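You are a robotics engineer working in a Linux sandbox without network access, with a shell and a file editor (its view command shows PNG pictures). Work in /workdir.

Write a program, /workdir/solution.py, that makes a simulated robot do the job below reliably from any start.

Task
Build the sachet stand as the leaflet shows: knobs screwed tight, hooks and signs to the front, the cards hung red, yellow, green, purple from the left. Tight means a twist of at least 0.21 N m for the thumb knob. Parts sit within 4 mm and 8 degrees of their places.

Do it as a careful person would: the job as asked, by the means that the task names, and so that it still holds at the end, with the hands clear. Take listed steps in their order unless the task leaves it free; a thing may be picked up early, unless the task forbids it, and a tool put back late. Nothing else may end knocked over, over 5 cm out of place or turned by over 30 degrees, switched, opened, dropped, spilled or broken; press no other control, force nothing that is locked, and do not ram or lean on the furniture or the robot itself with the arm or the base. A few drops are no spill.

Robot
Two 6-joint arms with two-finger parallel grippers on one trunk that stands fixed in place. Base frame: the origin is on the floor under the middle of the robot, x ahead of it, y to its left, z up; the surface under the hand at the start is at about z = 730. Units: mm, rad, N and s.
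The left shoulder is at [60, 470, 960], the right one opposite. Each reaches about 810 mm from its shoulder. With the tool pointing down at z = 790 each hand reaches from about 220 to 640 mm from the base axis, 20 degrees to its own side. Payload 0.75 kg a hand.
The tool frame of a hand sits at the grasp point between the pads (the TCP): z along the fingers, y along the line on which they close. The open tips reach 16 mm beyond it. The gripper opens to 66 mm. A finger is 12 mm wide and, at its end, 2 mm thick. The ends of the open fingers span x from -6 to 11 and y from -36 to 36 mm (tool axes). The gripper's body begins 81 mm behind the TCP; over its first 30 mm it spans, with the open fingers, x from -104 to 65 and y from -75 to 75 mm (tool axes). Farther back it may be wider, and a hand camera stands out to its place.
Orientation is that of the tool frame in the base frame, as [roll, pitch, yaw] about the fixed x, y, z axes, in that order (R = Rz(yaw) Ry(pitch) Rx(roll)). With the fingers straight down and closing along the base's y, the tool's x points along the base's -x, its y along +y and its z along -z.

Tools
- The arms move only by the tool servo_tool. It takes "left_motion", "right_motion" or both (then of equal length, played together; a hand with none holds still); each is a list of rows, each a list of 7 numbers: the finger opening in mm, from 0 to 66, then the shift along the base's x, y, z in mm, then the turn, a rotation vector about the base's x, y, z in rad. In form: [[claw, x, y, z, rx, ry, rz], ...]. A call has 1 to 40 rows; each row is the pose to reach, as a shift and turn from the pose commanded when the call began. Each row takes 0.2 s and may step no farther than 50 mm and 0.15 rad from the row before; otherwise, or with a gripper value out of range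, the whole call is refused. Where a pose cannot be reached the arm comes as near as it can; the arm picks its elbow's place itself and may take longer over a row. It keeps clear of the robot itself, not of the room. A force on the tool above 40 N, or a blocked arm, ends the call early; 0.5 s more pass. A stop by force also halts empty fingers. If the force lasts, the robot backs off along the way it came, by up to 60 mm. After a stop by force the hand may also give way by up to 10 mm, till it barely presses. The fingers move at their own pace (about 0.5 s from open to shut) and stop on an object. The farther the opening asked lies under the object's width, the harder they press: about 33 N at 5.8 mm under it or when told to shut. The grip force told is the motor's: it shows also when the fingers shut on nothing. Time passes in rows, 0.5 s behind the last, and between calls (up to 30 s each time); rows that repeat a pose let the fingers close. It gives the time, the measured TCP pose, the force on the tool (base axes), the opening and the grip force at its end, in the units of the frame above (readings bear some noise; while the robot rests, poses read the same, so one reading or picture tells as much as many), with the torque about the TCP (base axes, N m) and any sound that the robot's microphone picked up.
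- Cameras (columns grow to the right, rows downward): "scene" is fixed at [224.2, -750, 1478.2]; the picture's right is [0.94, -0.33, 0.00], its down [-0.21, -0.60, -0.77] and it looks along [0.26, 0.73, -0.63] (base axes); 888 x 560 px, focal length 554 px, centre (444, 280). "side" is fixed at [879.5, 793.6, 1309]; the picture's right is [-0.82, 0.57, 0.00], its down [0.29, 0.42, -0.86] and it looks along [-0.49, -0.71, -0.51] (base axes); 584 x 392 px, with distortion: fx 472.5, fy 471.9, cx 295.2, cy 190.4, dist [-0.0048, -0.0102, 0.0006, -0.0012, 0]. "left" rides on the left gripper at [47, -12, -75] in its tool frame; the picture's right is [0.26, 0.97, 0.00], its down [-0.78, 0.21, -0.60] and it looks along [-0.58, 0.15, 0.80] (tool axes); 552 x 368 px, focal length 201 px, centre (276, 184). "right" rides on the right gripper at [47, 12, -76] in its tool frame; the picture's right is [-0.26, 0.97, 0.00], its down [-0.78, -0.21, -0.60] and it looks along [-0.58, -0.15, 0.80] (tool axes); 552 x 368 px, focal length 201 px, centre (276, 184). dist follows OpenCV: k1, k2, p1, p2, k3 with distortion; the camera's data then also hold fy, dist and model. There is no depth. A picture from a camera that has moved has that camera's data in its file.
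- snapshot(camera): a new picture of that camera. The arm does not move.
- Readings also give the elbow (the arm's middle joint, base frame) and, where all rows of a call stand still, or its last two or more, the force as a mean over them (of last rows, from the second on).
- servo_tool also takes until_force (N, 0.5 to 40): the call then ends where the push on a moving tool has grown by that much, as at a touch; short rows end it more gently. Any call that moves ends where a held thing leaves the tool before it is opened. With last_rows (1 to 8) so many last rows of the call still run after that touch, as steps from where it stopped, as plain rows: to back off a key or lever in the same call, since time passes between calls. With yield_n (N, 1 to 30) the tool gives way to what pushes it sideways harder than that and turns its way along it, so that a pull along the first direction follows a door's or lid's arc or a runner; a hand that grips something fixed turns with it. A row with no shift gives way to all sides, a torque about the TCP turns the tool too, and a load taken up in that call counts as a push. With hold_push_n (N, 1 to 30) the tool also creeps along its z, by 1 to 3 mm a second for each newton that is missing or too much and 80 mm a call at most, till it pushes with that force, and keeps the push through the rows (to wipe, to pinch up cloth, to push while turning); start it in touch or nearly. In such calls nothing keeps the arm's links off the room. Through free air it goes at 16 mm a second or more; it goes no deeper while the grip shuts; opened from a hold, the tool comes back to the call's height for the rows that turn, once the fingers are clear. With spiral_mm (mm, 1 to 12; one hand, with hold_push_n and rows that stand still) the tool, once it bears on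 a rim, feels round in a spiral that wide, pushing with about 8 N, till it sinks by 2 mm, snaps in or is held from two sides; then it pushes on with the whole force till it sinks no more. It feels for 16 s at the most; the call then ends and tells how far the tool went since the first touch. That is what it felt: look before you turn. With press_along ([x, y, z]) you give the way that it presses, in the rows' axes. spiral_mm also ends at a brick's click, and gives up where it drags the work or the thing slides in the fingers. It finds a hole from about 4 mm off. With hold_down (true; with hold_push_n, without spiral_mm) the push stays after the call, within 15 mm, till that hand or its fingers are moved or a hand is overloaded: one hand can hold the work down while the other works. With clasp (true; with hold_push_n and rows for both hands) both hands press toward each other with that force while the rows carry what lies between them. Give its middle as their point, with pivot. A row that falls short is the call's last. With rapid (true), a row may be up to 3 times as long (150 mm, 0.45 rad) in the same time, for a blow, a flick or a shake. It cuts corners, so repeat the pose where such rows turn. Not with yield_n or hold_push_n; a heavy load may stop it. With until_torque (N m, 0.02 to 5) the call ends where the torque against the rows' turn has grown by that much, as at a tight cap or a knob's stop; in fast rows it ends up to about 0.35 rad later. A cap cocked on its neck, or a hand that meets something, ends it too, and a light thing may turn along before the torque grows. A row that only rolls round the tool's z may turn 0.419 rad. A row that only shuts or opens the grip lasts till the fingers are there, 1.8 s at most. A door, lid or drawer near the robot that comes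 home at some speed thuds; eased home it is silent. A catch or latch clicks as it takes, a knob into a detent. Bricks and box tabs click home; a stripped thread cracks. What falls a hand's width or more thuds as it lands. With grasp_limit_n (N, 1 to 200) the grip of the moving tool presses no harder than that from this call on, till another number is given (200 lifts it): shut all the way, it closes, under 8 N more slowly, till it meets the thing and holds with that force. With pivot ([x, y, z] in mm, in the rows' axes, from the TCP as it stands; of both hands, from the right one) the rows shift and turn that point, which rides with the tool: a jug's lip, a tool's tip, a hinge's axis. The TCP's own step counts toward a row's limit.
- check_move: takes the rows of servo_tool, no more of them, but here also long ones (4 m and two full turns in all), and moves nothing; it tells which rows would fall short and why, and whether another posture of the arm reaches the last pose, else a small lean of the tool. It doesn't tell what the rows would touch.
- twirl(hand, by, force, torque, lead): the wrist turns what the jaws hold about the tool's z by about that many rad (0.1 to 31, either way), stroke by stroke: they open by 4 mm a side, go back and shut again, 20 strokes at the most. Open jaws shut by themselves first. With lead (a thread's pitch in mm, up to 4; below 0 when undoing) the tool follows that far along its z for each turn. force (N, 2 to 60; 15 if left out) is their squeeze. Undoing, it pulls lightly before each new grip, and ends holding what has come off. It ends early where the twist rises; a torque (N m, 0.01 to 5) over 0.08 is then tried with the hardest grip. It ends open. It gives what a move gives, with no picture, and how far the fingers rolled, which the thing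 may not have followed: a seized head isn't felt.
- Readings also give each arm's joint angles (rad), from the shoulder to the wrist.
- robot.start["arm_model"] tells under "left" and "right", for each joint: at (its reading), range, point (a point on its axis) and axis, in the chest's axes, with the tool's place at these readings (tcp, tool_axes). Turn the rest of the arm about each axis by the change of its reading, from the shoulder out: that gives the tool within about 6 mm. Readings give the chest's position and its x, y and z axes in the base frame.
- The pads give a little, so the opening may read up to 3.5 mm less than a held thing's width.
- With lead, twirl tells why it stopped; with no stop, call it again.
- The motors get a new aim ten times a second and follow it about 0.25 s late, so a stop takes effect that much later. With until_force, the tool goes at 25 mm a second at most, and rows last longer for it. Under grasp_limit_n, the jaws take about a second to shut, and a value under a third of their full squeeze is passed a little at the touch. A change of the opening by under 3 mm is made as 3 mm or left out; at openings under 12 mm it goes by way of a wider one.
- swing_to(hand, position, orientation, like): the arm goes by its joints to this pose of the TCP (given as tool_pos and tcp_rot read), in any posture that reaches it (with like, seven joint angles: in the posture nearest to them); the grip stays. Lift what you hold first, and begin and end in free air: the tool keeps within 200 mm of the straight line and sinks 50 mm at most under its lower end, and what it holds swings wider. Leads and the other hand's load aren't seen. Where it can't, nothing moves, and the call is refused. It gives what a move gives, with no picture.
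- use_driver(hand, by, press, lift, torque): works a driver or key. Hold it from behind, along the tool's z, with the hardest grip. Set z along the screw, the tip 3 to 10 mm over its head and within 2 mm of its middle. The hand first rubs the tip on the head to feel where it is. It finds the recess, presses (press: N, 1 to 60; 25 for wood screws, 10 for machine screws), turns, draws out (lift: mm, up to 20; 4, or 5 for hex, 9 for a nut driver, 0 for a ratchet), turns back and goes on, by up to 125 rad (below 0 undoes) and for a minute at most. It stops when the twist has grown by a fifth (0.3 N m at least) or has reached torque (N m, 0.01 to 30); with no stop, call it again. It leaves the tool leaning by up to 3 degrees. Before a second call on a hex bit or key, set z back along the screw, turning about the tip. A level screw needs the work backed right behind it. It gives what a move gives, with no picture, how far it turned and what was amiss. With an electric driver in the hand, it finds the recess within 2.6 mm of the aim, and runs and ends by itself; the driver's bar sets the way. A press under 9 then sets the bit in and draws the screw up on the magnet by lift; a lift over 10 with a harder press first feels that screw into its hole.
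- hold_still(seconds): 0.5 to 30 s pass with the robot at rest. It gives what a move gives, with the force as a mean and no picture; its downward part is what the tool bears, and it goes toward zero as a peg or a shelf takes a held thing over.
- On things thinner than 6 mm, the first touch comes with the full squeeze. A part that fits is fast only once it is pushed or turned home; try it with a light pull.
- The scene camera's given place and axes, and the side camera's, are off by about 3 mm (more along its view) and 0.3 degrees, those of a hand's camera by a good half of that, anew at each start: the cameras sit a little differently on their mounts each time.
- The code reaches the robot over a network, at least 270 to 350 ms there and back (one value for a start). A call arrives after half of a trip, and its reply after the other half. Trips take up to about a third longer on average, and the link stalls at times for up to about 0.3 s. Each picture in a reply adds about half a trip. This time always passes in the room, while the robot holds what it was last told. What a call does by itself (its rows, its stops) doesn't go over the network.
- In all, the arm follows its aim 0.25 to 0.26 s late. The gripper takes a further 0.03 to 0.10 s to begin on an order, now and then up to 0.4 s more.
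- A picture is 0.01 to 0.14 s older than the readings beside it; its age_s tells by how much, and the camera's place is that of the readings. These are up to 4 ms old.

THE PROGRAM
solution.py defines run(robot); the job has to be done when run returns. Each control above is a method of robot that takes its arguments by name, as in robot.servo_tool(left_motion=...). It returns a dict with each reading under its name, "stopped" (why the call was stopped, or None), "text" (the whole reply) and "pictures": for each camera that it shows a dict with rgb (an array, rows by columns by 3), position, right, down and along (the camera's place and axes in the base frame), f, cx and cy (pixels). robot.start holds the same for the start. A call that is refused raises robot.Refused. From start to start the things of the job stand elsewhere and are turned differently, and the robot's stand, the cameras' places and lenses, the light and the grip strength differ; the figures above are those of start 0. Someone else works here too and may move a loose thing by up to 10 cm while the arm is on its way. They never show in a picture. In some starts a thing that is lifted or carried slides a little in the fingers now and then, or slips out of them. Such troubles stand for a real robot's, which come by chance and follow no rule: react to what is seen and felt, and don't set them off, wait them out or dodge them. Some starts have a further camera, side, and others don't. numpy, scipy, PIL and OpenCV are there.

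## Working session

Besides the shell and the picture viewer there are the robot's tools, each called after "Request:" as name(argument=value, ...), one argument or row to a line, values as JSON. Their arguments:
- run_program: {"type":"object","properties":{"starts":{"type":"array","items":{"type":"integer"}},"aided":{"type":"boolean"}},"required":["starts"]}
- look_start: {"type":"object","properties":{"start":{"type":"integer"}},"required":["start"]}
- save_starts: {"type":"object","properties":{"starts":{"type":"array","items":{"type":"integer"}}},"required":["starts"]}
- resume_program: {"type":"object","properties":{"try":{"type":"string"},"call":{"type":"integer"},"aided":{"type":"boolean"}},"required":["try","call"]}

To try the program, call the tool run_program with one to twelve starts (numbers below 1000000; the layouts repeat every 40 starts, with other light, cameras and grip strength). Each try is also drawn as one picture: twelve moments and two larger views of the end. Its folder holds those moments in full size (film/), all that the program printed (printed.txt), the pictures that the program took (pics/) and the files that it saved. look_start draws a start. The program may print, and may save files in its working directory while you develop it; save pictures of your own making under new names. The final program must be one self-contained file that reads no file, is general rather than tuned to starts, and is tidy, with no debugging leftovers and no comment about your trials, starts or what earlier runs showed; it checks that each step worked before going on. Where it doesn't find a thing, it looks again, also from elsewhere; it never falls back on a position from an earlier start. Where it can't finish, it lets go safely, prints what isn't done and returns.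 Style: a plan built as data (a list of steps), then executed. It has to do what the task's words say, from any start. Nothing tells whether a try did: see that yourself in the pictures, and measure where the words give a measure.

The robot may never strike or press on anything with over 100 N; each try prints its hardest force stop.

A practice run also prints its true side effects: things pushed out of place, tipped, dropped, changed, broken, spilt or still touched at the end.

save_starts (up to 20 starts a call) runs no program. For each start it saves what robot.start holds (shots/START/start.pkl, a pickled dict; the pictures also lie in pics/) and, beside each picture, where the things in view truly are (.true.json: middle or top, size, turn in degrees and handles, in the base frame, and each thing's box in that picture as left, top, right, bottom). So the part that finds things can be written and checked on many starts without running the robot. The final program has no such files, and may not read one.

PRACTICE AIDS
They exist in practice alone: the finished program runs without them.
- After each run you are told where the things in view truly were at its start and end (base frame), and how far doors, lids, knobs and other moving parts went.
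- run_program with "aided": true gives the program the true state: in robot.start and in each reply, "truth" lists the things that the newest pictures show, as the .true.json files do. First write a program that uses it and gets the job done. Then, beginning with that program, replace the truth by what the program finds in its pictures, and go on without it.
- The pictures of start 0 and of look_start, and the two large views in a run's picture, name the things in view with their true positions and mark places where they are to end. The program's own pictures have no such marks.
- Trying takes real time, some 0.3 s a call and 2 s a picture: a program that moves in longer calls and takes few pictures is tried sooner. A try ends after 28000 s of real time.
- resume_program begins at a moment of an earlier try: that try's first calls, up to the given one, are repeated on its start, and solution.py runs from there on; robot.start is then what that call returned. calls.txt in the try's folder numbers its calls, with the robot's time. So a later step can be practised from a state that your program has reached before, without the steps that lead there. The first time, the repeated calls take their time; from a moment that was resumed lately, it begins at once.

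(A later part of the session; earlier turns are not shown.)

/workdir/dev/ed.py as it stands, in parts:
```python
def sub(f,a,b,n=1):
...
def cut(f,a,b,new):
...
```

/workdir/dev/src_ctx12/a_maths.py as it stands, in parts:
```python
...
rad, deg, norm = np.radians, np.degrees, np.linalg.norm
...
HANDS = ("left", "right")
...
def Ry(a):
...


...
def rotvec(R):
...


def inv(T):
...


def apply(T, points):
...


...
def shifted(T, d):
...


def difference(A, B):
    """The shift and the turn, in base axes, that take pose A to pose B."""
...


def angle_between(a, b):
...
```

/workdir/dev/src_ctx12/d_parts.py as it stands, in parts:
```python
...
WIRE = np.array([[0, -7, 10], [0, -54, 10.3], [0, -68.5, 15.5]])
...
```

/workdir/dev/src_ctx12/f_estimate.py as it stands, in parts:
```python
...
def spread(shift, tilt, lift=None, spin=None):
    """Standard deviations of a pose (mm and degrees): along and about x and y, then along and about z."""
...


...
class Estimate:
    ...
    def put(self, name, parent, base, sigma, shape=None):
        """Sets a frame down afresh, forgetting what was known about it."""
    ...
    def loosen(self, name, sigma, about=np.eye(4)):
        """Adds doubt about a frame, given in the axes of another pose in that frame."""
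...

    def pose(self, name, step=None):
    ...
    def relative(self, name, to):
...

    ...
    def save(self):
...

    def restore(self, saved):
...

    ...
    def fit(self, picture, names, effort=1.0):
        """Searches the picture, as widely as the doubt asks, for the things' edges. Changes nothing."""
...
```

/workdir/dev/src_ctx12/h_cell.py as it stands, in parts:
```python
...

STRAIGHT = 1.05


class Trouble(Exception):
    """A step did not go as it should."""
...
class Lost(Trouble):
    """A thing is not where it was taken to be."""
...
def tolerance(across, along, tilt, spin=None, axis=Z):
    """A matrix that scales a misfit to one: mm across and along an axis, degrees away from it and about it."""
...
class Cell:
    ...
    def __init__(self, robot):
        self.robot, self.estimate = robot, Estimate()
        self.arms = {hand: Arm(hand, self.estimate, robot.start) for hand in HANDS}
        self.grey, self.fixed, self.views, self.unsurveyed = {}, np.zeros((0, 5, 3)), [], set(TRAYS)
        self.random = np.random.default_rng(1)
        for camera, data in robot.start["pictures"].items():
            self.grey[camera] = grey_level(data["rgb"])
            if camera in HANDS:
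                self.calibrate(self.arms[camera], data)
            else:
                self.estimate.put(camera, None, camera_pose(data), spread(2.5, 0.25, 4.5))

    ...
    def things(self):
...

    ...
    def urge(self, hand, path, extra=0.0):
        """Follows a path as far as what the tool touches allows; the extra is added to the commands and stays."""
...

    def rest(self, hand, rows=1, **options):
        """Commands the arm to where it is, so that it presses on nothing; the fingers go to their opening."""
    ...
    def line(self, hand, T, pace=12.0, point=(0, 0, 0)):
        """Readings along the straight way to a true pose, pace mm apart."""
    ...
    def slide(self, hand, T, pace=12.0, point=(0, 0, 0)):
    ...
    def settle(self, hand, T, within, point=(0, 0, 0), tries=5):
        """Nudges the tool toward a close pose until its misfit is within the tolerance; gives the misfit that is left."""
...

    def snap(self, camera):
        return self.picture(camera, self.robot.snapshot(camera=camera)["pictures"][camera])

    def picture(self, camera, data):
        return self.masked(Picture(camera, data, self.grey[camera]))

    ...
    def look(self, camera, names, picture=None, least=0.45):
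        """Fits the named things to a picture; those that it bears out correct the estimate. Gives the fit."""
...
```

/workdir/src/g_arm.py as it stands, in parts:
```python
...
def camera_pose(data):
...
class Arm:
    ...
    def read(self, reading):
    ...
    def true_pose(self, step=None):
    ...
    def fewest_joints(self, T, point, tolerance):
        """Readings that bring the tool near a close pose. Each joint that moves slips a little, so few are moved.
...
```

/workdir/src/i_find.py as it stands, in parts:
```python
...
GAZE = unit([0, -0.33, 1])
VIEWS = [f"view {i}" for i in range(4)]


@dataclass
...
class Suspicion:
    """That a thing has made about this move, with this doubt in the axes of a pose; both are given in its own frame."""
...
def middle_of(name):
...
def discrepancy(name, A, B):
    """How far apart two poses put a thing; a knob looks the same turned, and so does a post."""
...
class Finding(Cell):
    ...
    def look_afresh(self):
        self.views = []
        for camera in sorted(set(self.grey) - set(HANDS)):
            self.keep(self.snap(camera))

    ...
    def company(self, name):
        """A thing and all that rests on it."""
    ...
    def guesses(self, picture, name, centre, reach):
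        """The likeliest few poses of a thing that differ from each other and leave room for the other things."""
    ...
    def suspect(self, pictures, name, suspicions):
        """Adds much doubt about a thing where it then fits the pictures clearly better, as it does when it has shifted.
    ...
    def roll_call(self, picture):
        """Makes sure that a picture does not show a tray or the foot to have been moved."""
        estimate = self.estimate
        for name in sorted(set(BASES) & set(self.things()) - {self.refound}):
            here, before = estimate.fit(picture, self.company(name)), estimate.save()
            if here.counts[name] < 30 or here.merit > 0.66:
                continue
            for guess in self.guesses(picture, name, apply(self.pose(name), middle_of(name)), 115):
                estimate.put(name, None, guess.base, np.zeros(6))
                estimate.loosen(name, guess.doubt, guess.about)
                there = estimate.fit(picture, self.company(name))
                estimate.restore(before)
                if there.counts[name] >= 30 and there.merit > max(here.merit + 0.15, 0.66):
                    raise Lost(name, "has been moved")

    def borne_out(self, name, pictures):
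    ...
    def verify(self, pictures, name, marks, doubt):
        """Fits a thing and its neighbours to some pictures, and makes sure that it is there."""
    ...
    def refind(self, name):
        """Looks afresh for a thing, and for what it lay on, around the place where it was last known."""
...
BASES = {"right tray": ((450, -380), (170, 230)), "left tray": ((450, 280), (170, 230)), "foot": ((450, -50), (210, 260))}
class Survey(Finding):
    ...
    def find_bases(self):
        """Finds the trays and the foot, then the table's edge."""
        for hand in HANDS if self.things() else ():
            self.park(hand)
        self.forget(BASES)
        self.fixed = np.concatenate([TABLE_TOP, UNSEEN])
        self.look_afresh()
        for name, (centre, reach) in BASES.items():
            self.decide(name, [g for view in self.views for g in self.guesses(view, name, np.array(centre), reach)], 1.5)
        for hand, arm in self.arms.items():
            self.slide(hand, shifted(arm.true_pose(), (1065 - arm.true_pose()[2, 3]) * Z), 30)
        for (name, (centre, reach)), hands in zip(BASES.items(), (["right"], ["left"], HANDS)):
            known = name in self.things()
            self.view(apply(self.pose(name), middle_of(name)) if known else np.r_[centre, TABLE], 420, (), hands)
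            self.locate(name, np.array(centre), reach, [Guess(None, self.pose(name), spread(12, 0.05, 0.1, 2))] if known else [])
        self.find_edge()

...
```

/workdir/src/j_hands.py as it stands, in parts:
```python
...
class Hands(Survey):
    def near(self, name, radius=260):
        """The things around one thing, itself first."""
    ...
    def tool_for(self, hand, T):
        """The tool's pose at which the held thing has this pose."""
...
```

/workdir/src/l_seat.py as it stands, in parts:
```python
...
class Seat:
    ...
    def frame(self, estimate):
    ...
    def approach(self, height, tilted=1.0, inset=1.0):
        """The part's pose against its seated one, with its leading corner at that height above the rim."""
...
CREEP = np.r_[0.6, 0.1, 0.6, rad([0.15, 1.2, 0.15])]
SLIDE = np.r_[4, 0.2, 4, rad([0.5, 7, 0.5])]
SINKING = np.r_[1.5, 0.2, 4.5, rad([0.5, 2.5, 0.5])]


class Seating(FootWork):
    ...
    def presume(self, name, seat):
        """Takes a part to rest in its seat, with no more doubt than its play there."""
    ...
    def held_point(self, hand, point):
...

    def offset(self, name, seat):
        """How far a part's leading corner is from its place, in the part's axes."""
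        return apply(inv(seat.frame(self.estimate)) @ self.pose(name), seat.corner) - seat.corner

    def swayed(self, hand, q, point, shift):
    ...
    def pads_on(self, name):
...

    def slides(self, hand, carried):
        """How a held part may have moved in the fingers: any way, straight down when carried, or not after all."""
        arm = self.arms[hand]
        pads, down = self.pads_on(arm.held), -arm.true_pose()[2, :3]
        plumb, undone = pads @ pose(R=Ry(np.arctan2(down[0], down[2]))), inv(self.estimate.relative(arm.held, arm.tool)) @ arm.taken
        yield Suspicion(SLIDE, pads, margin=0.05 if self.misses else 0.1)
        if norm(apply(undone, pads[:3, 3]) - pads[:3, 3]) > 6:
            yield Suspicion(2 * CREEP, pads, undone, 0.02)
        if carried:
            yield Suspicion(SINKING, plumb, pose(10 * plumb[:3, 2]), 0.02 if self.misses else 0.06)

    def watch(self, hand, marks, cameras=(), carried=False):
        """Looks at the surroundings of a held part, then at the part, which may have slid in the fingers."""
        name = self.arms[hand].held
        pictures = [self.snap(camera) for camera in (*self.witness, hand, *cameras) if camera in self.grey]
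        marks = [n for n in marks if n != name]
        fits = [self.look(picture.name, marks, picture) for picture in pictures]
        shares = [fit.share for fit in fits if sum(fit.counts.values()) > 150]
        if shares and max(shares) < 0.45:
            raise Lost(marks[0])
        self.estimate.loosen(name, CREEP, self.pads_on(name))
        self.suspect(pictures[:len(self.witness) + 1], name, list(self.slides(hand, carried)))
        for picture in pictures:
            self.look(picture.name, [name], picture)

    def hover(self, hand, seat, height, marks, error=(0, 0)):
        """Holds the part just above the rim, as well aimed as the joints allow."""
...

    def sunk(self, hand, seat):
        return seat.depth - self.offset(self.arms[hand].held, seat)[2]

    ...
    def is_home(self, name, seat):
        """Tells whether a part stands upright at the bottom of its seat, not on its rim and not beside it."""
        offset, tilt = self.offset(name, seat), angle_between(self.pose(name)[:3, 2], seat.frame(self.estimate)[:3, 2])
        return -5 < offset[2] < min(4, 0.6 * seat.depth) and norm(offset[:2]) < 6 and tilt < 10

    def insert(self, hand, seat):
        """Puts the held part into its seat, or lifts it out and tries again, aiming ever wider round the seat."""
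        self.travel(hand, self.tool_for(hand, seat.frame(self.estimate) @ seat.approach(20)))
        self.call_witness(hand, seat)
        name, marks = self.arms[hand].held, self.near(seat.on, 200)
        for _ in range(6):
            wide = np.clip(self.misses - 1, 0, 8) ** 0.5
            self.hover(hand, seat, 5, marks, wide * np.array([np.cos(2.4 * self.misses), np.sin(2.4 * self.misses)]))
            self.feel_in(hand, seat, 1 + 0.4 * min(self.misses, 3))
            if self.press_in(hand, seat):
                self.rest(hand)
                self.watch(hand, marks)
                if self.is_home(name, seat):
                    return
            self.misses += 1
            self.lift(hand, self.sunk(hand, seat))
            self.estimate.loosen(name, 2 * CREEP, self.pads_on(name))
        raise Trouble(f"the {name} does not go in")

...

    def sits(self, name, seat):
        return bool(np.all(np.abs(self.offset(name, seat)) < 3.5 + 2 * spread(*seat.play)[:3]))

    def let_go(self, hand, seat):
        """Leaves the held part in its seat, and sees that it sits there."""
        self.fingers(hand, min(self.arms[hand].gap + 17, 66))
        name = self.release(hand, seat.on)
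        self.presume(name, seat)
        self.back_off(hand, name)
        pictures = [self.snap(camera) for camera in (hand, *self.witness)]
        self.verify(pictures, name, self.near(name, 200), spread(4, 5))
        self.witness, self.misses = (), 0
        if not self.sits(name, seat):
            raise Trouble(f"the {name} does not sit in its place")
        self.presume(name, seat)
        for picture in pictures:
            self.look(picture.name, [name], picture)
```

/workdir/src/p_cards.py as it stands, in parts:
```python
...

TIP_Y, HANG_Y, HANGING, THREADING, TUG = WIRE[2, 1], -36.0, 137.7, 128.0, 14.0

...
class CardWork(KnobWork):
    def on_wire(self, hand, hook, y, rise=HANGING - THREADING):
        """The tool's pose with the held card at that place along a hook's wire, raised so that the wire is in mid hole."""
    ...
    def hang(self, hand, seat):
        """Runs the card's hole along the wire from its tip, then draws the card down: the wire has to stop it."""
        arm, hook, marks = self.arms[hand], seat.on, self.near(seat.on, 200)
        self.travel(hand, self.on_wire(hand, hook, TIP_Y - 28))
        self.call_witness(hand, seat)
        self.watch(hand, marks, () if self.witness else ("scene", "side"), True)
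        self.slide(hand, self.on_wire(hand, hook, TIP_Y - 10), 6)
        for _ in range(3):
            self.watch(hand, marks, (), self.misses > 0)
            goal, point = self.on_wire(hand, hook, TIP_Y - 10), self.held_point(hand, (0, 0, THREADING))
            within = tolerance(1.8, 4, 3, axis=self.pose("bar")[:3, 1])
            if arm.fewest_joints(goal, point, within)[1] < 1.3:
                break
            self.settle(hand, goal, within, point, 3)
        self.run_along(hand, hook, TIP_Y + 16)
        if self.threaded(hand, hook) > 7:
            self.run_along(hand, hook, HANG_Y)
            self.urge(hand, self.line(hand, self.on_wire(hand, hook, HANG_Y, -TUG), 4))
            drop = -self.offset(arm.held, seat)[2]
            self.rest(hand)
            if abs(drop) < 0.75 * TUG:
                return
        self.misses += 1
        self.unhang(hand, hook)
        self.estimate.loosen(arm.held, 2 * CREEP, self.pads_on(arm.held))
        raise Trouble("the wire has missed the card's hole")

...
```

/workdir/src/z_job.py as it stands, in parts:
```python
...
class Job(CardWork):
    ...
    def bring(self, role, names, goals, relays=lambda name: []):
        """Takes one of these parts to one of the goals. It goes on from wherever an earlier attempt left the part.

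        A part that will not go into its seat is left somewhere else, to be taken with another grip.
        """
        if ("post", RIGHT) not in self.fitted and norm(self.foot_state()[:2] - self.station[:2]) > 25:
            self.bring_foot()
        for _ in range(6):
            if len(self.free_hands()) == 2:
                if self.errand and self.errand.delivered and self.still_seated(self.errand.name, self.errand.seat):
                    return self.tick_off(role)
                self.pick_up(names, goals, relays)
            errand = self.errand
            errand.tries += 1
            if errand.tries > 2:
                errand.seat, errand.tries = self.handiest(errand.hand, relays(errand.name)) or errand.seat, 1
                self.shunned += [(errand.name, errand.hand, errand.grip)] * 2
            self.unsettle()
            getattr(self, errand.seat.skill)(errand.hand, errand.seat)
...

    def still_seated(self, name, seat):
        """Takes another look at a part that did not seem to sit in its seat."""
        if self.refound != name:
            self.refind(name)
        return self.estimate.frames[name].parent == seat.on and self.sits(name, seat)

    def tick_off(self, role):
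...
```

```bash
cd /workdir; cat dev/core.py | head -80; sed -n 1,200p dev/base.py | head -120; cat build.py
```

```text
import glob as _g
exec(compile(''.join(open(f).read() for f in sorted(_g.glob('/workdir/src/[a-z]_*.py')))+'\n'+open('/workdir/dev/hooks.py').read(),'core','exec'))
SAVE[0]=False
def grid(ims,cols,out):
    h=max(i.shape[0] for i in ims); w=max(i.shape[1] for i in ims); M=np.zeros((-(-len(ims)//cols)*h,cols*w,3),np.uint8)
    for k,i in enumerate(ims): M[k//cols*h:k//cols*h+i.shape[0],k%cols*w:k%cols*w+i.shape[1]]=i
    cv2.imwrite(out,M)
def label(im,t): cv2.putText(im,t,(3,14),0,0.5,(0,255,255),1); return im
def rundir(n): return _g.glob('/workdir/runs/%03d_*'%n)[0]
def replay(n,tag):
    d=rundir(n); c=load(_g.glob(f'{d}/o/{tag}*.pkl')[0]); x=c.extra
    f=_g.glob(f"{d}/pics/{x['call']:03d}_{x['camera']}.png")[0]
    data=dict(x['data'],rgb=cv2.imread(f)[:,:,::-1].copy())
    return c,c.picture(x['camera'],data),x['names']
def picfile(d,call):
    calls=[int(l.split()[0]) for l in open(f'{d}/calls.txt') if 'snapshot' in l]
    fs=sorted((f for f in _g.glob(f'{d}/pics/*.png') if not os.path.basename(f).startswith('000')),key=lambda f:int(os.path.basename(f).split('_')[0]))
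    return fs[len(fs)-len(calls)+calls.index(call)]
def rgb_of(d,x): return cv2.imread(picfile(d,x['call']))[:,:,::-1].copy()
import pickle,sys,json,time,glob,os
def _src(*names): return ''.join(open(f'/workdir/src/{n}.py').read() for n in names)
exec(compile(_src('a_maths','c_shape','e_picture','f_estimate'),'core','exec'))
np.set_printoptions(precision=2,suppress=True,linewidth=170)
def campose(p): return pose(p['position'],Rotation.from_matrix(np.array([p['right'],p['down'],p['along']]).T).as_matrix())
def rectify(pic,T,z,x0,x1,y0,y1,k):
    xs,ys=np.meshgrid(np.arange(x0,x1,1/k),np.arange(y1,y0,-1/k)); P=np.dstack([xs,ys,xs*0+z])
    return sample(pic.rgb,pic.project(apply(T,P)))
def truth(n):
    T={}
    for c in ('scene',):
        for t in json.load(open(f'/workdir/shots/{n}/pics/000_{c}.true.json'))['things']: T.setdefault(t['name'],[]).append(t)
    return T
def overlay(E,pic,names,step=None,k=2,gain=1.3):
    im=np.clip(255*(pic.rgb[:,:,::-1]/255.)**(1/gain),0,255).astype('uint8'); im=cv2.resize(im,None,fx=k,fy=k,interpolation=cv2.INTER_CUBIC)
    eye=inv(E.pose(pic.name,step))
    for n in names:
        s=E.sighting(pic,n,step)
        for (u,v),o in zip(pic.project(apply(eye@E.pose(n,step),s.points)),s.outline):
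            cv2.circle(im,(int(round(((u+.5)*k-.5)*16)),int(round(((v+.5)*k-.5)*16))),int(8*min(k,1.6)),(0,255,0) if o else (0,255,255),-1,cv2.LINE_AA,4)
    return im
def grid(ims,cols,out):
    h=max(i.shape[0] for i in ims); w=max(i.shape[1] for i in ims); M=np.zeros((-(-len(ims)//cols)*h,cols*w,3),np.uint8)
    for k,i in enumerate(ims): M[k//cols*h:k//cols*h+i.shape[0],k%cols*w:k%cols*w+i.shape[1]]=i
    cv2.imwrite(out,M)
def label(im,t): cv2.putText(im,t,(3,14),0,0.5,(0,255,255),1); return im
FING=[[(x,y,z) for x,y,z in [(-3,0,16),(10,0,16),(-3,3,16),(10,3,16),(-24,4,-56),(-24,22,-56),(19,4,-40),(20,20,-40),(21,24,-62),(21,4,-62)]],
 [(x,y,z) for x,z in [(18,-40),(27,-46),(31,-52),(31.5,-57),(28,-61),(20,-62)] for y in (4,23)],
 [(x,y,z) for x in (-22,21.5) for y in (4,25) for z in (-58,-78)]]
def fingermask(pic,mount,gap):
    for s in (-1,1):
        for hull in FING:
            P=(np.array(hull,float)+[0,gap/2,0])*[1,s,1]
            px=pic.project(apply(inv(mount),P)); cv2.fillConvexPoly(pic.blocked,cv2.convexHull(np.clip(px,-9e3,9e3).astype(np.int32)),1)
    pic.blocked=cv2.dilate(pic.blocked,np.ones((7,7),np.uint8))
def rpose(r,h): return pose(r[h+'_tool_pos'],Rotation.from_euler('xyz',r[h+'_tcp_rot']).as_matrix())
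"""python3 build.py            -> final solution.py
   python3 build.py dev/x.py   -> solution.py with the dev hooks and that experiment appended"""
import sys,glob
src=''.join(open(f).read() for f in sorted(glob.glob('/workdir/src/[a-z]_*.py')))
if len(sys.argv)>1: src+='\n\n'+open('/workdir/dev/hooks.py').read()+''.join('\n\n'+open(f).read() for f in sys.argv[1:] if f!='-')
compile(src,'solution.py','exec'); open('/workdir/solution.py','w').write(src); print(len(src.split('\n')),'lines')
```

```bash
cd /workdir; grep -an "== 20" runs/046_start59/log.txt; awk '/== 20/{f=1} f' runs/046_start59/log.txt | grep -av "  look \|decide" | sed 's/the force on the tool passed its limit at/F/; s/(the readings.*//; s/ truth / /; s/  */ /g' | cut -c1-170 | head -70
```

```text
819:[838 2122] == 20 put the header into the bar's slot rss 422
[838 2122] == 20 put the header into the bar's slot rss 422
[839 2122] way header 1.2 [('right', 1, 15, 'bar', 0)]
[843 2144] verify header 4.6 moved 0.8 0.1 0.0 est [ 477. -381. 769.] y-89 t0 d[-1.3 8.5 0.2] y-89 t0
[847 2153] took header (477.2 -383.9 793.5 | -179.8 -14.8 90.6) gap 3.1 sq 24 F [-0. -0. 0.]
[849 2157] lifted (477.1 -383.9 830.9 | -179.6 -14.8 90.8) gap 3.1 sq 24 F [ 5. 1. -2.]
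[852 2172] witness far 230 tilt 75 toward -30 vs own 66 closing 31
[854 2172] held header in tool -2.7 0.1 24.3 | y-93 t1 d[-3.4 7.6 -0.7] y-93 t2 | ref d[-3.1 6.2 -0.7] y-93 t0
[859 2181] held header in tool -2.8 0.1 23.8 | y-94 t2 d[-3.6 7.4 -0.9] y-94 t2 | ref d[-3.2 6.2 -0.7] y-93 t0
[859 2181] hover [-2.0 0.8 4.1 | 0.1 1.5 -0.2] sd 0.5 0.3 0.3 Fz 3
[860 2191] feel_in [2.2 -0.8 -5.1 | 0.1 0.3 0.4] sd 1.0 0.9 0.7 Fz 5
[861 2194] push_home [1.6 0.6 -11.7 | -0.2 -0.1 0.1] sd 1.1 1.0 1.0 Fz 18
[864 2196] held header in tool -3.0 0.2 24.0 | y-93 t1 d[-3.3 7.3 -0. ] y-93 t0 | ref d[-3.3 6.4 -0.7] y-93 t0
[864 2196] home True 1.5 0.7 -1.7 tilt 0.9
[868 2204] SHIFTED header 0.0 0.0 0.0
[868 2204] verify header 7.6 moved -6.1 -0.9 -1.8 est [399. -77. 972.] y-94 t4 d[-0.7 8. 0.1] y-93 t0
[868 2204] !! put the header into the bar's slot: the header does not sit in its place
[876 2223] REFOUND header bar est [398. -76. 970.] y-93 t4 d[-0. 7.4 1.6] y-93 t0
[876 2223] way header 2.4 [('right', 2, 30, 'bar', 0)]
[878 2231] !! put the header into the bar's slot: the left tray has been moved
[885 2248] REFOUND left tray None 
[886 2248] way header 3.7 [('right', 3, 45, 'bar', 0)]
[889 2264] verify header 3.6 moved 1.1 1.1 0.4 est [399. -76. 971.] y-93 t3 d[-1.2 6.7 1.3] y-93 t0
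[893 2276] took header (400.8 -81.6 992.7 | -177.1 -45.5 85.1) gap 3.1 sq 24 F [5. 4. 0.]
[895 2281] lifted (402.7 -82.4 1031.6 | -177.3 -45.4 85.2) gap 3.1 sq 24 F [ 2. -0. -2.]
[898 2290] witness far 231 tilt 75 toward -30 vs own 71 closing 31
[900 2290] held header in tool -11.5 -0.1 18.7 | y-93 t2 d[-3. 7.5 -0.8] y-93 t2 | ref d[-1.9 6.3 -0.9] y-93 t0
[905 2299] held header in tool -12.2 -0.1 19.1 | y-93 t2 d[-3.2 8.3 0. ] y-93 t2 | ref d[-1.9 6.4 -0.8] y-93 t0
[910 2309] held header in tool -12.1 -0.1 19.0 | y-94 t2 d[-2.9 7.5 -0.8] y-94 t3 | ref d[-2. 6.4 -0.8] y-93 t0
[910 2309] hover [-2.5 -0.5 5.0 | -0.4 2.2 -0.1] sd 0.4 0.2 0.4 Fz 0
[911 2319] feel_in [-0.7 -2.8 -2.7 | -0.7 1.3 -0.2] sd 0.9 0.6 0.8 Fz 9
[912 2322] push_home [-1.7 0.2 -2.7 | -0.1 1.0 -0.4] sd 1.1 0.8 1.1 Fz 24
[913 2325] lifted (399.5 -80.7 1014.1 | 179.3 -46.5 86.5) gap 3.1 sq 24 F [ 6. 3. -1.]
[915 2325] held header in tool -12.3 -0.2 18.9 | y-94 t1 d[-2.5 8.3 -0.1] y-94 t1 | ref d[-1.2 6.4 -0.8] y-93 t0
[919 2331] held header in tool -12.3 -0.2 18.6 | y-94 t1 d[-2.4 7.6 0.1] y-94 t2 | ref d[-1.2 6.4 -0.8] y-93 t0
[922 2335] held header in tool -12.2 -0.3 18.5 | y-94 t1 d[-2.5 8.5 -0.4] y-94 t2 | ref d[-1.3 6.4 -0.8] y-93 t0
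[924 2342] hover [-2.3 -0.1 6.6 | 0.5 0.1 0.0] sd 0.6 0.4 0.6 Fz -2
[925 2349] feel_in [1.5 0.5 -4.5 | 0.8 -1.1 0.1] sd 1.0 0.7 1.0 Fz 12
[926 2352] push_home [-0.3 0.4 -7.5 | 0.0 0.8 -0.4] sd 1.3 1.0 1.3 Fz 16
[929 2353] held header in tool -11.4 -0.3 19.1 | y-94 t4 d[-2.9 7.6 -0.3] y-93 t5 | ref d[-1.3 6.4 -0.8] y-93 t0
[929 2353] home True -2.8 1.4 -2.1 tilt 4.2
[930 2358] <servo_tool> heard: thud, thud, thud
[933 2361] SHIFTED header 0.0 0.0 0.0
[933 2361] verify header 1.3 moved -0.6 -1.3 -5.5 est [400. -72. 968.] y-92 t9 d[-2. 4.4 8.9] y-93 t4
[933 2361] !! put the header into the bar's slot: the header does not sit in its place
[944 2390] REFOUND header bar est [398. -76. 968.] y-96 t8 d[0.1 7.6 8.6] y-93 t4
[944 2390] way header 4.9 [('right', 9, 20, 'bar', 0)]
[947 2403] verify header -1.8 moved -0.7 -0.6 0.0 est [397. -76. 968.] y-96 t8 d[0.7 8.2 8.5] y-93 t4
[951 2413] took header (397.9 -72.8 995.1 | -179.4 12.3 -95.1) gap 3.2 sq 24 F [-5. -7. -0.]
[953 2418] lifted (397.6 -72.9 1033.0 | -179.3 12.2 -95.0) gap 3.1 sq 24 F [ -9. -11. -10.]
[956 2427] witness far 229 tilt 75 toward -30 vs own 68 closing 149
[958 2427] SHIFTED header 0.0 0.0 0.0
[958 2427] held header in tool 6.5 -0.0 15.3 | y-93 t13 d[-3.3 8.2 -1.4] y-93 t13 | ref d[-2.3 7.4 -0.5] y-93 t0
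[963 2437] held header in tool 6.8 -0.0 15.2 | y-93 t3 d[-3.2 7.8 -1.3] y-93 t2 | ref d[-3. 7.1 -0.5] y-93 t0
[963 2437] hover [-2.3 -0.5 4.8 | 0.9 1.4 -0.1] sd 0.4 0.3 0.3 Fz -2
[964 2447] feel_in [1.4 -0.9 -4.2 | 1.2 0.3 -0.1] sd 1.0 0.9 0.7 Fz 7
[965 2450] push_home [1.5 -0.8 -10.9 | 0.1 -0.1 0.0] sd 1.2 1.2 1.0 Fz 13
[968 2452] held header in tool 7.0 0.0 15.8 | y-93 t2 d[-2.7 7.6 0.3] y-93 t2 | ref d[-2.9 7. -0.5] y-93 t0
[968 2452] home True 1.2 -0.5 -2.1 tilt 1.6
[972 2459] verify header 6.0 moved 0.7 -0.6 -1.1 est [401. -77. 973.] y-93 t1 d[-3.2 6.5 -0.6] y-93 t0
[972 2459] seated header 0.6 0.1 -0.0 est [401. -77. 973.] y-93 t2 d[-3.2 6.6 -0.6] y-93 t0
[972 2459] == 21 see that all parts have kept their places rss 422
[980 2485] inspect plate 2.0 d[-1.5 8.9 0.1] y-93 t0
[980 2485] inspect hook 4 -10.1 d[ 1.4 69.7 -0.7] y-93 t6
[980 2485] inspect hook 3 3.3 d[-1.6 7.4 0.5] y-93 t6
[980 2485] inspect hook 1 1.3 d[-1.8 6.9 0.8] y-93 t8
[980 2485] inspect hook 2 0.5 d[-0.9 7. 0.7] y-93 t6
[980 2485] inspect red card -0.8 d[-1.1 6. -0. ] y-93 t1
[980 2485] inspect yellow card -1.6 d[-14.1 6.4 0.7] y-94 t1
[980 2485] inspect green card -0.0 d[ 1.3 7.2 -1.5] y-93 t1
[980 2485] inspect purple card -9.7 d[-223.9 21.6 -849.4] y-61 t90
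```

```bash
cd /workdir; cat dev/hooks.py; cat dev/slides.py | head -40; cat dev/rc.py
```

```text
# ======== dev hooks
import pickle,time,os,json,sys
np.set_printoptions(precision=2,suppress=True,linewidth=200)
CAP=[3400]; CALLS=[0]; T0=time.time(); LOG=[]; CLOCK=[0]; TRUTH={}; SAVE=[True]
class Spy:
    def __init__(s,r): s._r=r; s.start=r.start; s.Refused=r.Refused; s._truth(r.start)
    def _truth(s,r):
        t2={}
        for t in r.get('truth') or []: t2.setdefault(t['name'],[]).append(t)
        TRUTH.update(t2)
    def __getattr__(s,n):
        def f(**k):
            if CLOCK[0]>CAP[0]: raise TimeoutError('cap')
            CALLS[0]+=1; r=getattr(s._r,n)(**k); CLOCK[0]=r.get('clock',CLOCK[0]); s._truth(r)
            odd=[l for l in r['text'].split('\n') if not l.startswith(('left_','right_','left joints','right joints','clock','chest','taken','picture','truth','stops so far')) and l.strip()]
            if n!='snapshot' and (r['stopped'] or odd): say('  <%s> %s'%(n,(r['stopped'] or ' / '.join(odd)).replace('; the commanded pose is now the measured one','').replace('stopped in row','row')[:200]),*[o[-42:] for o in odd if 'first touch' in o])
            return r
        return f
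def say(*a): print('[%d %.0f]'%(CALLS[0],CLOCK[0]),*a,flush=True,**({'file':open('log.txt','a')} if SAVE[0] else {}))
def short(n): return n.replace(' card','').replace('left tray','LT').replace('right tray','RT').replace('hook ','h').replace('post ','p').replace('knob ','k')
def overlay(E,pic,names,step=None,k=2,gain=1.3):
    im=np.clip(255*(pic.rgb[:,:,::-1]/255.)**(1/gain),0,255).astype('uint8'); im=cv2.resize(im,None,fx=k,fy=k,interpolation=cv2.INTER_CUBIC)
    eye=inv(E.pose(pic.name,step))
    for n in names:
        s=E.sighting(pic,n,step)
        for (u,v),o in zip(pic.project(apply(eye@E.pose(n,step),s.points)),s.outline):
            cv2.circle(im,(int(round(((u+.5)*k-.5)*16)),int(round(((v+.5)*k-.5)*16))),int(8*min(k,1.6)),(0,255,0) if o else (0,255,255),-1,cv2.LINE_AA,4)
    return im
def dump(cell,name,**extra):
    robot,cell.robot=cell.robot,None
    shapes={n:f.shape for n,f in cell.estimate.frames.items()}
    for f in cell.estimate.frames.values(): f.shape=bool(f.shape)
    frames=cell.estimate.frames; cell.estimate.frames={n:dict(f.__dict__) for n,f in frames.items()}
    d=dict(cell={k:v for k,v in cell.__dict__.items() if k not in('arms','estimate','views','errand','step','placed_by','again','seats')},seats={n:(type(v).__name__,dict(v.__dict__)) for n,v in cell.__dict__.get('seats',{}).items()},P=cell.estimate.P.astype('f4' if 'data' in extra else 'f8'),frames=cell.estimate.frames,arms={h:{k:v for k,v in a.__dict__.items() if k!='estimate'} for h,a in cell.arms.items()},calls=CALLS[0],**extra)
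    pickle.dump(d,open(name,'wb'))
    cell.estimate.frames=frames; cell.robot=robot
    for n,f in frames.items(): f.shape=shapes[n]
def load(name,robot=None,cls=None):
    d=pickle.load(open(name,'rb')); cls=cls or globals().get('Job',Cell); c=cls.__new__(cls); c.__dict__.update(d['cell']); c.robot=robot; c.views=[]; c.errand=None; c.step=None; c.placed_by={}; c.again=[]; c.__dict__.setdefault('unsurveyed',set()); c.seats={n:globals()[k](**v) for n,(k,v) in d.get('seats',{}).items()}; E=c.estimate=Estimate(); E.P=d['P'].astype('f8')
    E.frames={n:Frame(**{**f,'shape':SHAPES[n] if f['shape'] else None}) for n,f in d['frames'].items()}; c.arms={}
    for h,v in d['arms'].items():
        a=c.arms[h]=Arm.__new__(Arm); a.__dict__.update(v); a.estimate=E; E.arms[a.tool]=a
    for a in c.arms.values():
        if a.held and getattr(a,'taken',None) is None: a.taken=E.relative(a.held,a.tool)
    if 'foot' in E.frames and c.__dict__.get('station') is None: c.station=c.foot_state()
    CALLS[0]=d['calls']; c.extra=d; return c
_look,_picture=Cell.look,Cell.picture
def picture_(s,camera,data):
    p=_picture(s,camera,data); p.data={k:v for k,v in data.items()}; p.call=CALLS[0]; return p
def look_(s,camera,names,picture=None,**k):
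    picture=picture or s.snap(camera); t=time.process_time(); tag='%04d_%s'%(picture.call,camera)
    if SAVE[0]:
        os.makedirs('o',exist_ok=True)
        while os.path.exists(f'o/{tag}.pkl'): tag+='x'
        dump(s,f'o/{tag}.pkl',data={k:v for k,v in picture.data.items() if k!='rgb'},names=list(names),camera=camera,call=picture.call)
    fit=_look(s,camera,names,picture,**k)
    say('  look',camera,'z%.1f'%fit.surprise,' '.join('%s:%d/%d'%(short(n),100*fit.support[n],fit.counts[n]) for n in fit.counts if fit.counts[n]>4),'(%.1fs)'%(time.process_time()-t))
    if SAVE[0]: cv2.imwrite(f'o/{tag}.jpg',overlay(s.estimate,picture,names,k=1.5),[1,80])
    return fit
Cell.look,Cell.picture=look_,picture_
def show(T): return '(%.1f %.1f %.1f | %.1f %.1f %.1f)'%(*T[:3,3],*Rotation.from_matrix(T[:3,:3]).as_euler('xyz',degrees=True))
def from_truth(cell):
    E=cell.estimate; T=TRUTH; put=lambda n,p,b,s: E.put(n,p,b,s,SHAPES[n])
    fl=lambda t,z=TABLE: flat(*t['centre'][:2],z,rad(t['yaw']))
    put('foot',None,fl(T['sachet stand foot'][0]),spread(1,.05,.1,.6))
    P=T['square post']; L=flat(*np.mean([p['centre'][:2] for p in P],0),TABLE,rad(P[0]['yaw']))
    put('left tray',None,L,spread(1,.05,.1,.6)); put('right tray',None,fl(T['spice header'][0]),spread(1,.05,.1,.6))
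    for i,x in ((1,-35),(2,35)): put(f'post {i}','left tray',pose((x,0,8)),spread(.4,.5,.1,1))
    for i in range(4): put(f'hook {i+1}','left tray',pose((-30+48*i,-155,22),Rx(rad(3))),spread(.4,1.5,.4,2))
    for i,t in enumerate(T['thumb knob']): put(f'knob {i+1}','left tray',inv(L)@fl(t,TABLE+8),spread(1,.1,.1,2))
    t=T['cross bar'][0]; put('bar','left tray',inv(L)@fl(t,t['centre'][2]-7),spread(1,.5,.5,.6))
    put('plate','right tray',pose((0,-90,8)),spread(.4,1,.1,.5)); put('header','right tray',pose((0,0,8)),spread(.4,1,.1,.3))
    for c,x in (('green',-96),('red',-32),('purple',32),('yellow',96)): put(c+' card','right tray',pose((x,125,8)),spread(.5,1,.1,1))
# replay of carried watches: real cases and made-up slides
from rp import *
import sys
def find_pic(c,d,x):
    global IDX
    if d not in IDX: IDX[d]=[(p,np.array(json.load(open(p))['position'])) for p in glob.glob(f"{d}/pics/*_left.json")+glob.glob(f"{d}/pics/*_right.json")]
    p=min((p for p in IDX[d] if x['camera'] in os.path.basename(p[0])),key=lambda p:norm(p[1]-x['data']['position'])+1e-3*abs(int(os.path.basename(p[0]).split('_')[0])-x['call']))[0][:-4]+'png'
    return c.picture(x['camera'],dict(x['data'],rgb=cv2.imread(p)[:,:,::-1].copy()))
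IDX={}
def cases(d):
    first=False
    for line in open(d+'/log.txt',errors='ignore'):
        if 'witness' in line or 'WITNESS' in line: first=True
        m=re.match(r'\[(\d+) .*held (.*) in tool (.*) \| .*truth d\[(.*?)\].*ref +d\[(.*?)\]',line)
        if not m or not first: continue
        first=False; n=int(m[1]); xs=[(f,pickle.load(open(f,'rb'))) for k in range(n-3,n+1) for f in glob.glob(f'{d}/o/{k:04d}_*.pkl')]
        xs=sorted([(f,x) for f,x in xs if x['calls']==n],key=lambda v:os.path.getmtime(v[0])); xs=[(f,x) for f,x in xs if x['names']!=[m[2]] and x['camera'] in HANDS]
        if xs: yield n,xs,m[2],np.array(m[3].split(),float),np.array(m[4].split(),float)-np.array(m[5].split(),float)
def replay_watch(d,xs,name,fake):
    c=load(xs[0][0]); h=[h for h in HANDS if c.arms[h].held==name][0]; pics={x['camera']:find_pic(c,d,x) for f,x in xs}
    c.snap=lambda cam:pics[cam]; fr=c.estimate.frames[name]; up=c.arms[h].true_pose()[2,:3]*[1,0,1]; fr.base=shifted(fr.base,fake*unit(up))
    c.watch(h,xs[0][1]['names'],(),True); return c,h
if __name__=='__main__':
  say=lambda *a:None
  import core; core.say=say
  for d in sys.argv[2:]:
    for n,xs,name,t,e in cases(d):
        out=[]
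        for fake in map(float,sys.argv[1].split(',')):
            c,h=replay_watch(d,xs,name,fake); R=c.arms[h].true_pose()[:3,:3]
            out.append(R@(t-apply(c.estimate.relative(name,h+' tool'),middle_of(name)))+e)
        print(d[-11:],n,name,len(xs),'old',e.round().astype(int),'new',*[('%s' if norm(o)<4.5 else '!%s')%o.round().astype(int) for o in out],flush=True)
exec(open('/workdir/dev/core.py').read())
import sys,glob
def pic(run,start,call,cam):
    d='/workdir/runs/%03d_start%d'%(run,start); fs=sorted(f for f in glob.glob(f'{d}/o/[0-9]*_{cam}*.pkl') if int(os.path.basename(f)[:4])<=call+4)
    f=[f for f in fs if int(os.path.basename(f)[:4])>=call] or fs[-1:]
    c=load(f[0]); x=c.extra
    data=dict(x['data'],rgb=rgb_of(d,x))
    return c,c.picture(cam,data)
for a in sys.argv[1:]:
    run,start,call=map(int,a.split('/')); c,picture=pic(run,start,call,'scene'); E=c.estimate
    for name in BASES:
        here,before=E.fit(picture,c.company(name)),E.save(); T0=c.pose(name); out=[]
        if here.counts[name]<30 or here.merit>0.66: continue
        for guess in c.guesses(picture,name,apply(c.pose(name),middle_of(name)),115):
            E.put(name,None,guess.base,np.zeros(6)); E.loosen(name,guess.doubt,guess.about)
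            there=E.fit(picture,c.company(name)); out.append('%.2f/%d d%.0f'%(there.merit,there.counts[name],discrepancy(name,T0,E.pose(name,there.step)))); E.restore(before)
        print(a,c.extra['call'],name,'here %.2f/%d'%(here.merit,here.counts[name]),out)
```

```bash
cd /workdir; ./H 46 59 861 876 'zzz' 200; ls runs/046_start59/o | grep "^086[5-9]"; ./O 46 59 0.8 2 867:right 868:left
```

```text
[861 2194] push_home [1.6 0.6 -11.7 | -0.2 -0.1 0.1] sd 1.1 1.0 1.0 Fz 18
[864 2196] look left z2.1 bar:89/196 red:94/79 yellow:86/148 green:80/100 purple:79/94 h1:72/40 h2:77/65 h3:82/48 h4:44/53 k1:63/40 k2:66/17 (0.3s)
[864 2196] look right z2.0 bar:99/129 foot:98/104 plate:100/6 red:83/58 yellow:75/98 green:45/16 h1:59/105 h2:73/15 (0.2s)
[864 2196] look left z1.0 header:98/74 (0.0s)
[864 2196] look right z0.8 header:85/80 (0.0s)
[864 2196] held header in tool -3.0 0.2 24.0 | y-93 t1 d[-3.3 7.3 -0. ] y-93 t0 | ref d[-3.3 6.4 -0.7] y-93 t0
[864 2196] home True 1.5 0.7 -1.7 tilt 0.9
[868 2204] SHIFTED header 0.0 0.0 0.0
[868 2204] look right z3.4 header:100/165 foot:86/119 plate:100/7 red:66/59 yellow:59/83 green:43/19 purple:42/8 h1:47/81 h2:72/22 h3:65/26 h4:41/43 k1:68/63 bar:89/186 (0.8s)
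[868 2204] look left z3.5 header:86/108 red:94/78 yellow:88/144 green:79/102 purple:76/92 h1:77/41 h2:77/62 h3:87/48 h4:48/53 k1:68/42 k2:72/17 bar:89/166 (0.5s)
[868 2204] verify header 7.6 moved -6.1 -0.9 -1.8 est [399. -77. 972.] y-94 t4 d[-0.7 8. 0.1] y-93 t0
[868 2204] !! put the header into the bar's slot: the header does not sit in its place
[871 2210] look scene z4.6 RT:98/163 LT:97/287 foot:90/174 plate:100/18 header:86/22 red:68/51 yellow:51/49 green:63/50 purple:49/49 p1:95/42 p2:33/12 h1:62/35 h2:100/36 h3:100/32 h4:67/28 k1:85/14 k2
[872 2210] look side z2.8 RT:91/119 LT:86/383 foot:84/173 plate:90/20 header:50/26 red:70/65 yellow:50/64 green:67/60 purple:64/56 p1:98/83 h1:71/26 h2:100/32 h3:94/21 h4:47/19 k1:54/9 k2:74/30 bar:68
[876 2223] look view 0 z2.5 RT:96/13 LT:77/116 foot:72/66 header:92/40 red:54/47 yellow:27/36 green:20/11 purple:61/30 h1:70/39 h2:68/39 h3:90/21 h4:82/35 k1:49/15 k2:51/35 bar:91/146 (0.5s)
[876 2223] decide header True 1 [2.4 1.1 1. ]
[876 2223] REFOUND header bar est [398. -76. 970.] y-93 t4 d[-0. 7.4 1.6] y-93 t0
[876 2223] way header 2.4 [('right', 2, 30, 'bar', 0)]
0867_right.jpg
0867_right.pkl
0868_left.jpg
0868_left.pkl
```

View /workdir/v/a.png

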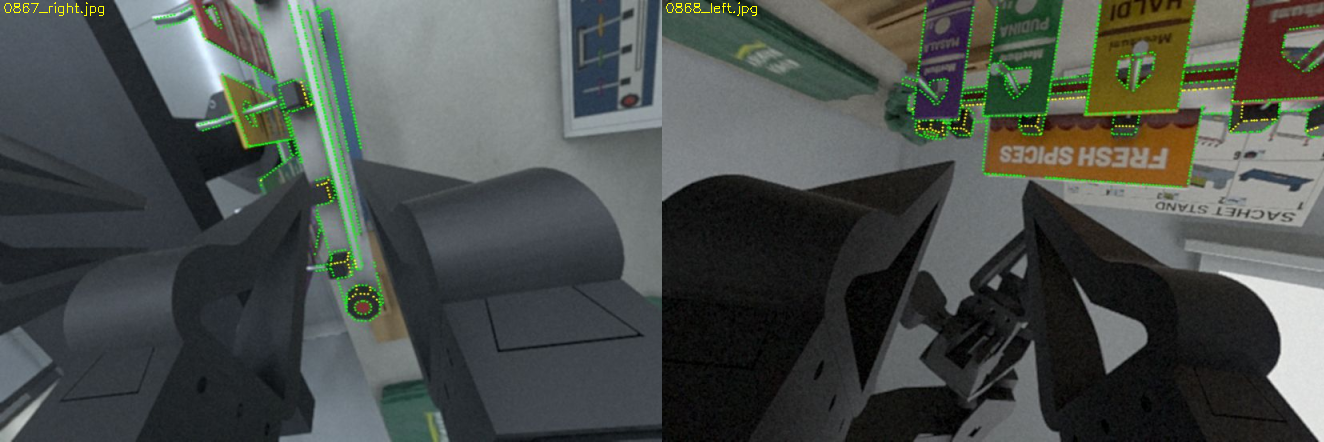

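```bash
cd /workdir; cp -r src dev/src_ctx13; cat dev/ed.py; cat > /tmp/e1.py <<'EOF'
exec(open('/workdir/dev/ed.py').read())
# A: cards
sub('p','TIP_Y, HANG_Y, HANGING, THREADING, TUG = WIRE[2, 1], -36.0, 137.7, 128.0, 14.0','TIP_Y, HANG_Y, HANGING, THREADING = WIRE[2, 1], -36.0, 137.7, 128.0')
sub('p',"from its tip, then draws the card down: the wire has to stop it.","from its tip, then lowers the card till it all but hangs.")
sub('p','''            self.urge(hand, self.line(hand, self.on_wire(hand, hook, HANG_Y, -TUG), 4))
            drop = -self.offset(arm.held, seat)[2]
            self.rest(hand)
            if abs(drop) < 0.75 * TUG:
                return
''','''            return self.slide(hand, self.on_wire(hand, hook, HANG_Y, 4), 3)
''')
# B: roll call
sub('i','''            here, before = estimate.fit(picture, self.company(name)), estimate.save()
            if here.counts[name] < 30 or here.merit > 0.66:
                continue
            for guess in self.guesses(picture, name, apply(self.pose(name), middle_of(name)), 115):
                estimate.put(name, None, guess.base, np.zeros(6))
                estimate.loosen(name, guess.doubt, guess.about)
                there = estimate.fit(picture, self.company(name))
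                estimate.restore(before)
                if there.counts[name] >= 30 and there.merit > max(here.merit + 0.15, 0.66):
                    raise Lost(name, "has been moved")
''','''            T, here, before = self.pose(name), estimate.fit(picture, self.company(name)), estimate.save()
            if here.counts[name] < 30 or here.merit > 0.66:
                continue
            places = [(max(here.merit + 0.15, 0.66), 0.0)]
            for guess in self.guesses(picture, name, apply(T, middle_of(name)), 115):
                estimate.put(name, None, guess.base, np.zeros(6))
                estimate.loosen(name, guess.doubt, guess.about)
                there = estimate.fit(picture, self.company(name))
                way = discrepancy(name, T, estimate.pose(name, there.step))
                places.append((there.merit * (there.counts[name] >= 30) - 0.05 * (way > 25), way))
                estimate.restore(before)
            if max(places)[1] > 25:
                raise Lost(name, "has been moved")
            if max(places)[1] and picture.name not in self.overviews:
                estimate.loosen(name, NUDGE)
''')
sub('i','''VIEWS = [f"view {i}" for i in range(4)]
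''','''VIEWS = [f"view {i}" for i in range(4)]
NUDGE = spread(7, 0, 0, 1.8)
''')
sub('i','''        for camera in sorted(set(self.grey) - set(HANDS)):''','''        for camera in self.overviews:''')
sub('i','''        for hand, arm in self.arms.items():
            self.slide(hand, shifted(arm.true_pose(), (1065''','''        for name in self.overviews + self.things():
            self.estimate.loosen(name, NUDGE if name in BASES else MOUNTING * (name in self.overviews))
        for hand, arm in self.arms.items():
            self.slide(hand, shifted(arm.true_pose(), (1065''')
sub('h','''STRAIGHT = 1.05
''','''STRAIGHT = 1.05
MOUNTING = spread(2.5, 0.25, 4.5)
''')
sub('h','camera_pose(data), spread(2.5, 0.25, 4.5))','camera_pose(data), MOUNTING)')
sub('h','''        self.random = np.random.default_rng(1)
''','''        self.random, self.overviews = np.random.default_rng(1), sorted(set(robot.start["pictures"]) - set(HANDS))
''')
sub('h','''    def snap(self, camera):
''','''    def snap(self, camera):
        """A new picture. The fixed cameras see the same again and again, which must not make them any surer."""
        if camera in self.overviews:
            self.estimate.loosen(camera, 0.25 * MOUNTING)
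''')
# C: pivots, depth at both ends
sub('l','''SINKING = np.r_[1.5, 0.2, 4.5, rad([0.5, 2.5, 0.5])]
''','''SINKING = np.r_[1.5, 0.2, 4.5, rad([0.5, 2.5, 0.5])]
PIVOTING = np.r_[2, 0.2, 2, rad([0.5, 9, 0.5])]
''')
sub('l','''    def offset(self, name, seat):
        """How far a part's leading corner is from its place, in the part's axes."""
        return apply(inv(seat.frame(self.estimate)) @ self.pose(name), seat.corner) - seat.corner
''','''    def offset(self, name, seat, end=1):
        """How far a part's leading corner, or the one at its other end, is from its place, in the part's axes."""
        corner = np.multiply(seat.corner, [end, 1, 1])
        return apply(inv(seat.frame(self.estimate)) @ self.pose(name), corner) - corner
''')
cut('l','    def slides(self, hand, carried):','    def sunk(self, hand, seat):','''    def moved_in(self, hand):
        """The move that would put a held part back to where it was in the fingers when they closed."""
        arm = self.arms[hand]
        return inv(self.estimate.relative(arm.held, arm.tool)) @ arm.taken

    def turned_in(self, hand):
        return norm(rotvec(self.moved_in(hand)[:3, :3])) > rad(18)

    def slides(self, hand, carried, pushed):
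        """How a held part may have moved in the fingers: any way, not after all, down when carried, or round when pushed."""
        pads, down, undone = self.pads_on(self.arms[hand].held), -self.arms[hand].true_pose()[2, :3], self.moved_in(hand)
        plumb = pads @ pose(R=Ry(np.arctan2(down[0], down[2])))
        yield Suspicion(SLIDE, pads, margin=0.05 if self.misses else 0.1)
        if norm(apply(undone, pads[:3, 3]) - pads[:3, 3]) > 6 or self.turned_in(hand):
            yield Suspicion(2 * CREEP, pads, undone, 0.02)
        if carried:
            yield Suspicion(SINKING, plumb, pose(10 * plumb[:3, 2]), 0.02 if self.misses else 0.06)
        if pushed or carried and self.misses:
            yield from (Suspicion(PIVOTING, pads, pads @ pose(R=Ry(rad(angle))) @ inv(pads), 0.14) for angle in (-33, 33))

    def watch(self, hand, marks, cameras=(), carried=False, pushed=False):
        """Looks at the surroundings of a held part, then at the part; tells how well the hands' pictures bear it out."""
        name = self.arms[hand].held
        pictures = [self.snap(camera) for camera in (*self.witness, hand, *cameras) if camera in self.grey]
        marks, close = [n for n in marks if n != name], pictures[:len(self.witness) + 1]
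        fits = [self.look(picture.name, marks, picture) for picture in pictures]
        shares = [fit.share for fit in fits if sum(fit.counts.values()) > 150]
        if shares and max(shares) < 0.45:
            raise Lost(marks[0])
        self.estimate.loosen(name, CREEP, self.pads_on(name))
        self.suspect(close, name, list(self.slides(hand, carried, pushed)))
        for picture in pictures:
            self.look(picture.name, [name], picture)
        return self.borne_out(name, close)

    def hover(self, hand, seat, height, marks, error=(0, 0)):
        """Holds the part just above the rim, as well aimed as the joints allow."""
        arm = self.arms[hand]
        for first in (True, False, False):
            self.watch(hand, marks, ("scene", "side") * (first and not self.witness), first)
            goal = self.tool_for(hand, seat.frame(self.estimate) @ seat.approach(height) @ pose((*error, 0)))
            if norm(difference(arm.true_pose(), goal)[1]) > rad(22):
                raise Trouble(f"the {arm.held} has turned in the fingers")
            point, within = self.held_point(hand, seat.corner), tolerance(seat.aim, 2.5, 0.9)
            if arm.fewest_joints(goal, point, within)[1] < 1.4:
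                return
            self.settle(hand, goal, within, point, 3)

''')
sub('l','''        offset, tilt = self.offset(name, seat), angle_between(self.pose(name)[:3, 2], seat.frame(self.estimate)[:3, 2])
        return -5 < offset[2] < min(4, 0.6 * seat.depth) and norm(offset[:2]) < 6 and tilt < 10
''','''        offset, tilt = self.offset(name, seat), angle_between(self.pose(name)[:3, 2], seat.frame(self.estimate)[:3, 2])
        highest = max(offset[2], self.offset(name, seat, -1)[2] - 1)
        return -5 < highest < min(4, 0.6 * seat.depth) and norm(offset[:2]) < 6 and tilt < 10
''')
sub('l','''                self.watch(hand, marks)
                if self.is_home(name, seat):
                    return
''','''                if self.watch(hand, marks, pushed=True) > -1.6 - 0.4 * self.misses and self.is_home(name, seat):
                    return
''')
sub('l','''    def sits(self, name, seat):
        return bool(np.all(np.abs(self.offset(name, seat)) < 3.5 + 2 * spread(*seat.play)[:3]))
''','''    def sits(self, name, seat):
        """Its depth tells whether a part sits in its seat; pictures are less sure of its place across."""
        return bool(np.all(np.abs([self.offset(name, seat, end) for end in (1, -1)]) < [7, 7, 3.5] + 2 * spread(*seat.play)[:3]))
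''')
sub('l','''        self.verify(pictures, name, self.near(name, 200), spread(4, 5))
''','''        for picture in pictures:
            self.look(picture.name, self.near(name, 200)[1:], picture)
        self.verify(pictures, name, [name], spread(4, 5))
''')
sub('z','''            if errand.tries > 2:
''','''            if errand.tries > 2 - self.turned_in(errand.hand):
''')
sub('z','''        """Takes another look at a part that did not seem to sit in its seat."""
        if self.refound != name:
            self.refind(name)
        return self.estimate.frames[name].parent == seat.on and self.sits(name, seat)
''','''        """Takes another look at a part that did not seem to sit in its seat; only clear evidence counts against it."""
        if self.refound != name:
            self.refind(name)
        found, evidence, sits = self.estimate.save(), self.borne_out(name, self.views), self.sits(name, seat)
        self.presume(name, seat)
        if sits or self.borne_out(name, self.views) > max(evidence - 1.5, 0.6 * evidence):
            return True
        self.estimate.restore(found)
        return False
''')
EOF
python3 /tmp/e1.py; python3 build.py
```

```text
def sub(f,a,b,n=1):
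    f=f if '/' in f else __import__('glob').glob(f'/workdir/src/{f}_*.py')[0]
    s=open(f).read(); assert a in s,(f,a); open(f,'w').write(s.replace(a,b,n))
def cut(f,a,b,new):
    f=f if '/' in f else __import__('glob').glob(f'/workdir/src/{f}_*.py')[0]
    s=open(f).read(); i=s.index(a); j=s.index(b,i) if b else len(s); open(f,'w').write(s[:i]+new+s[j:])
2994 lines
```

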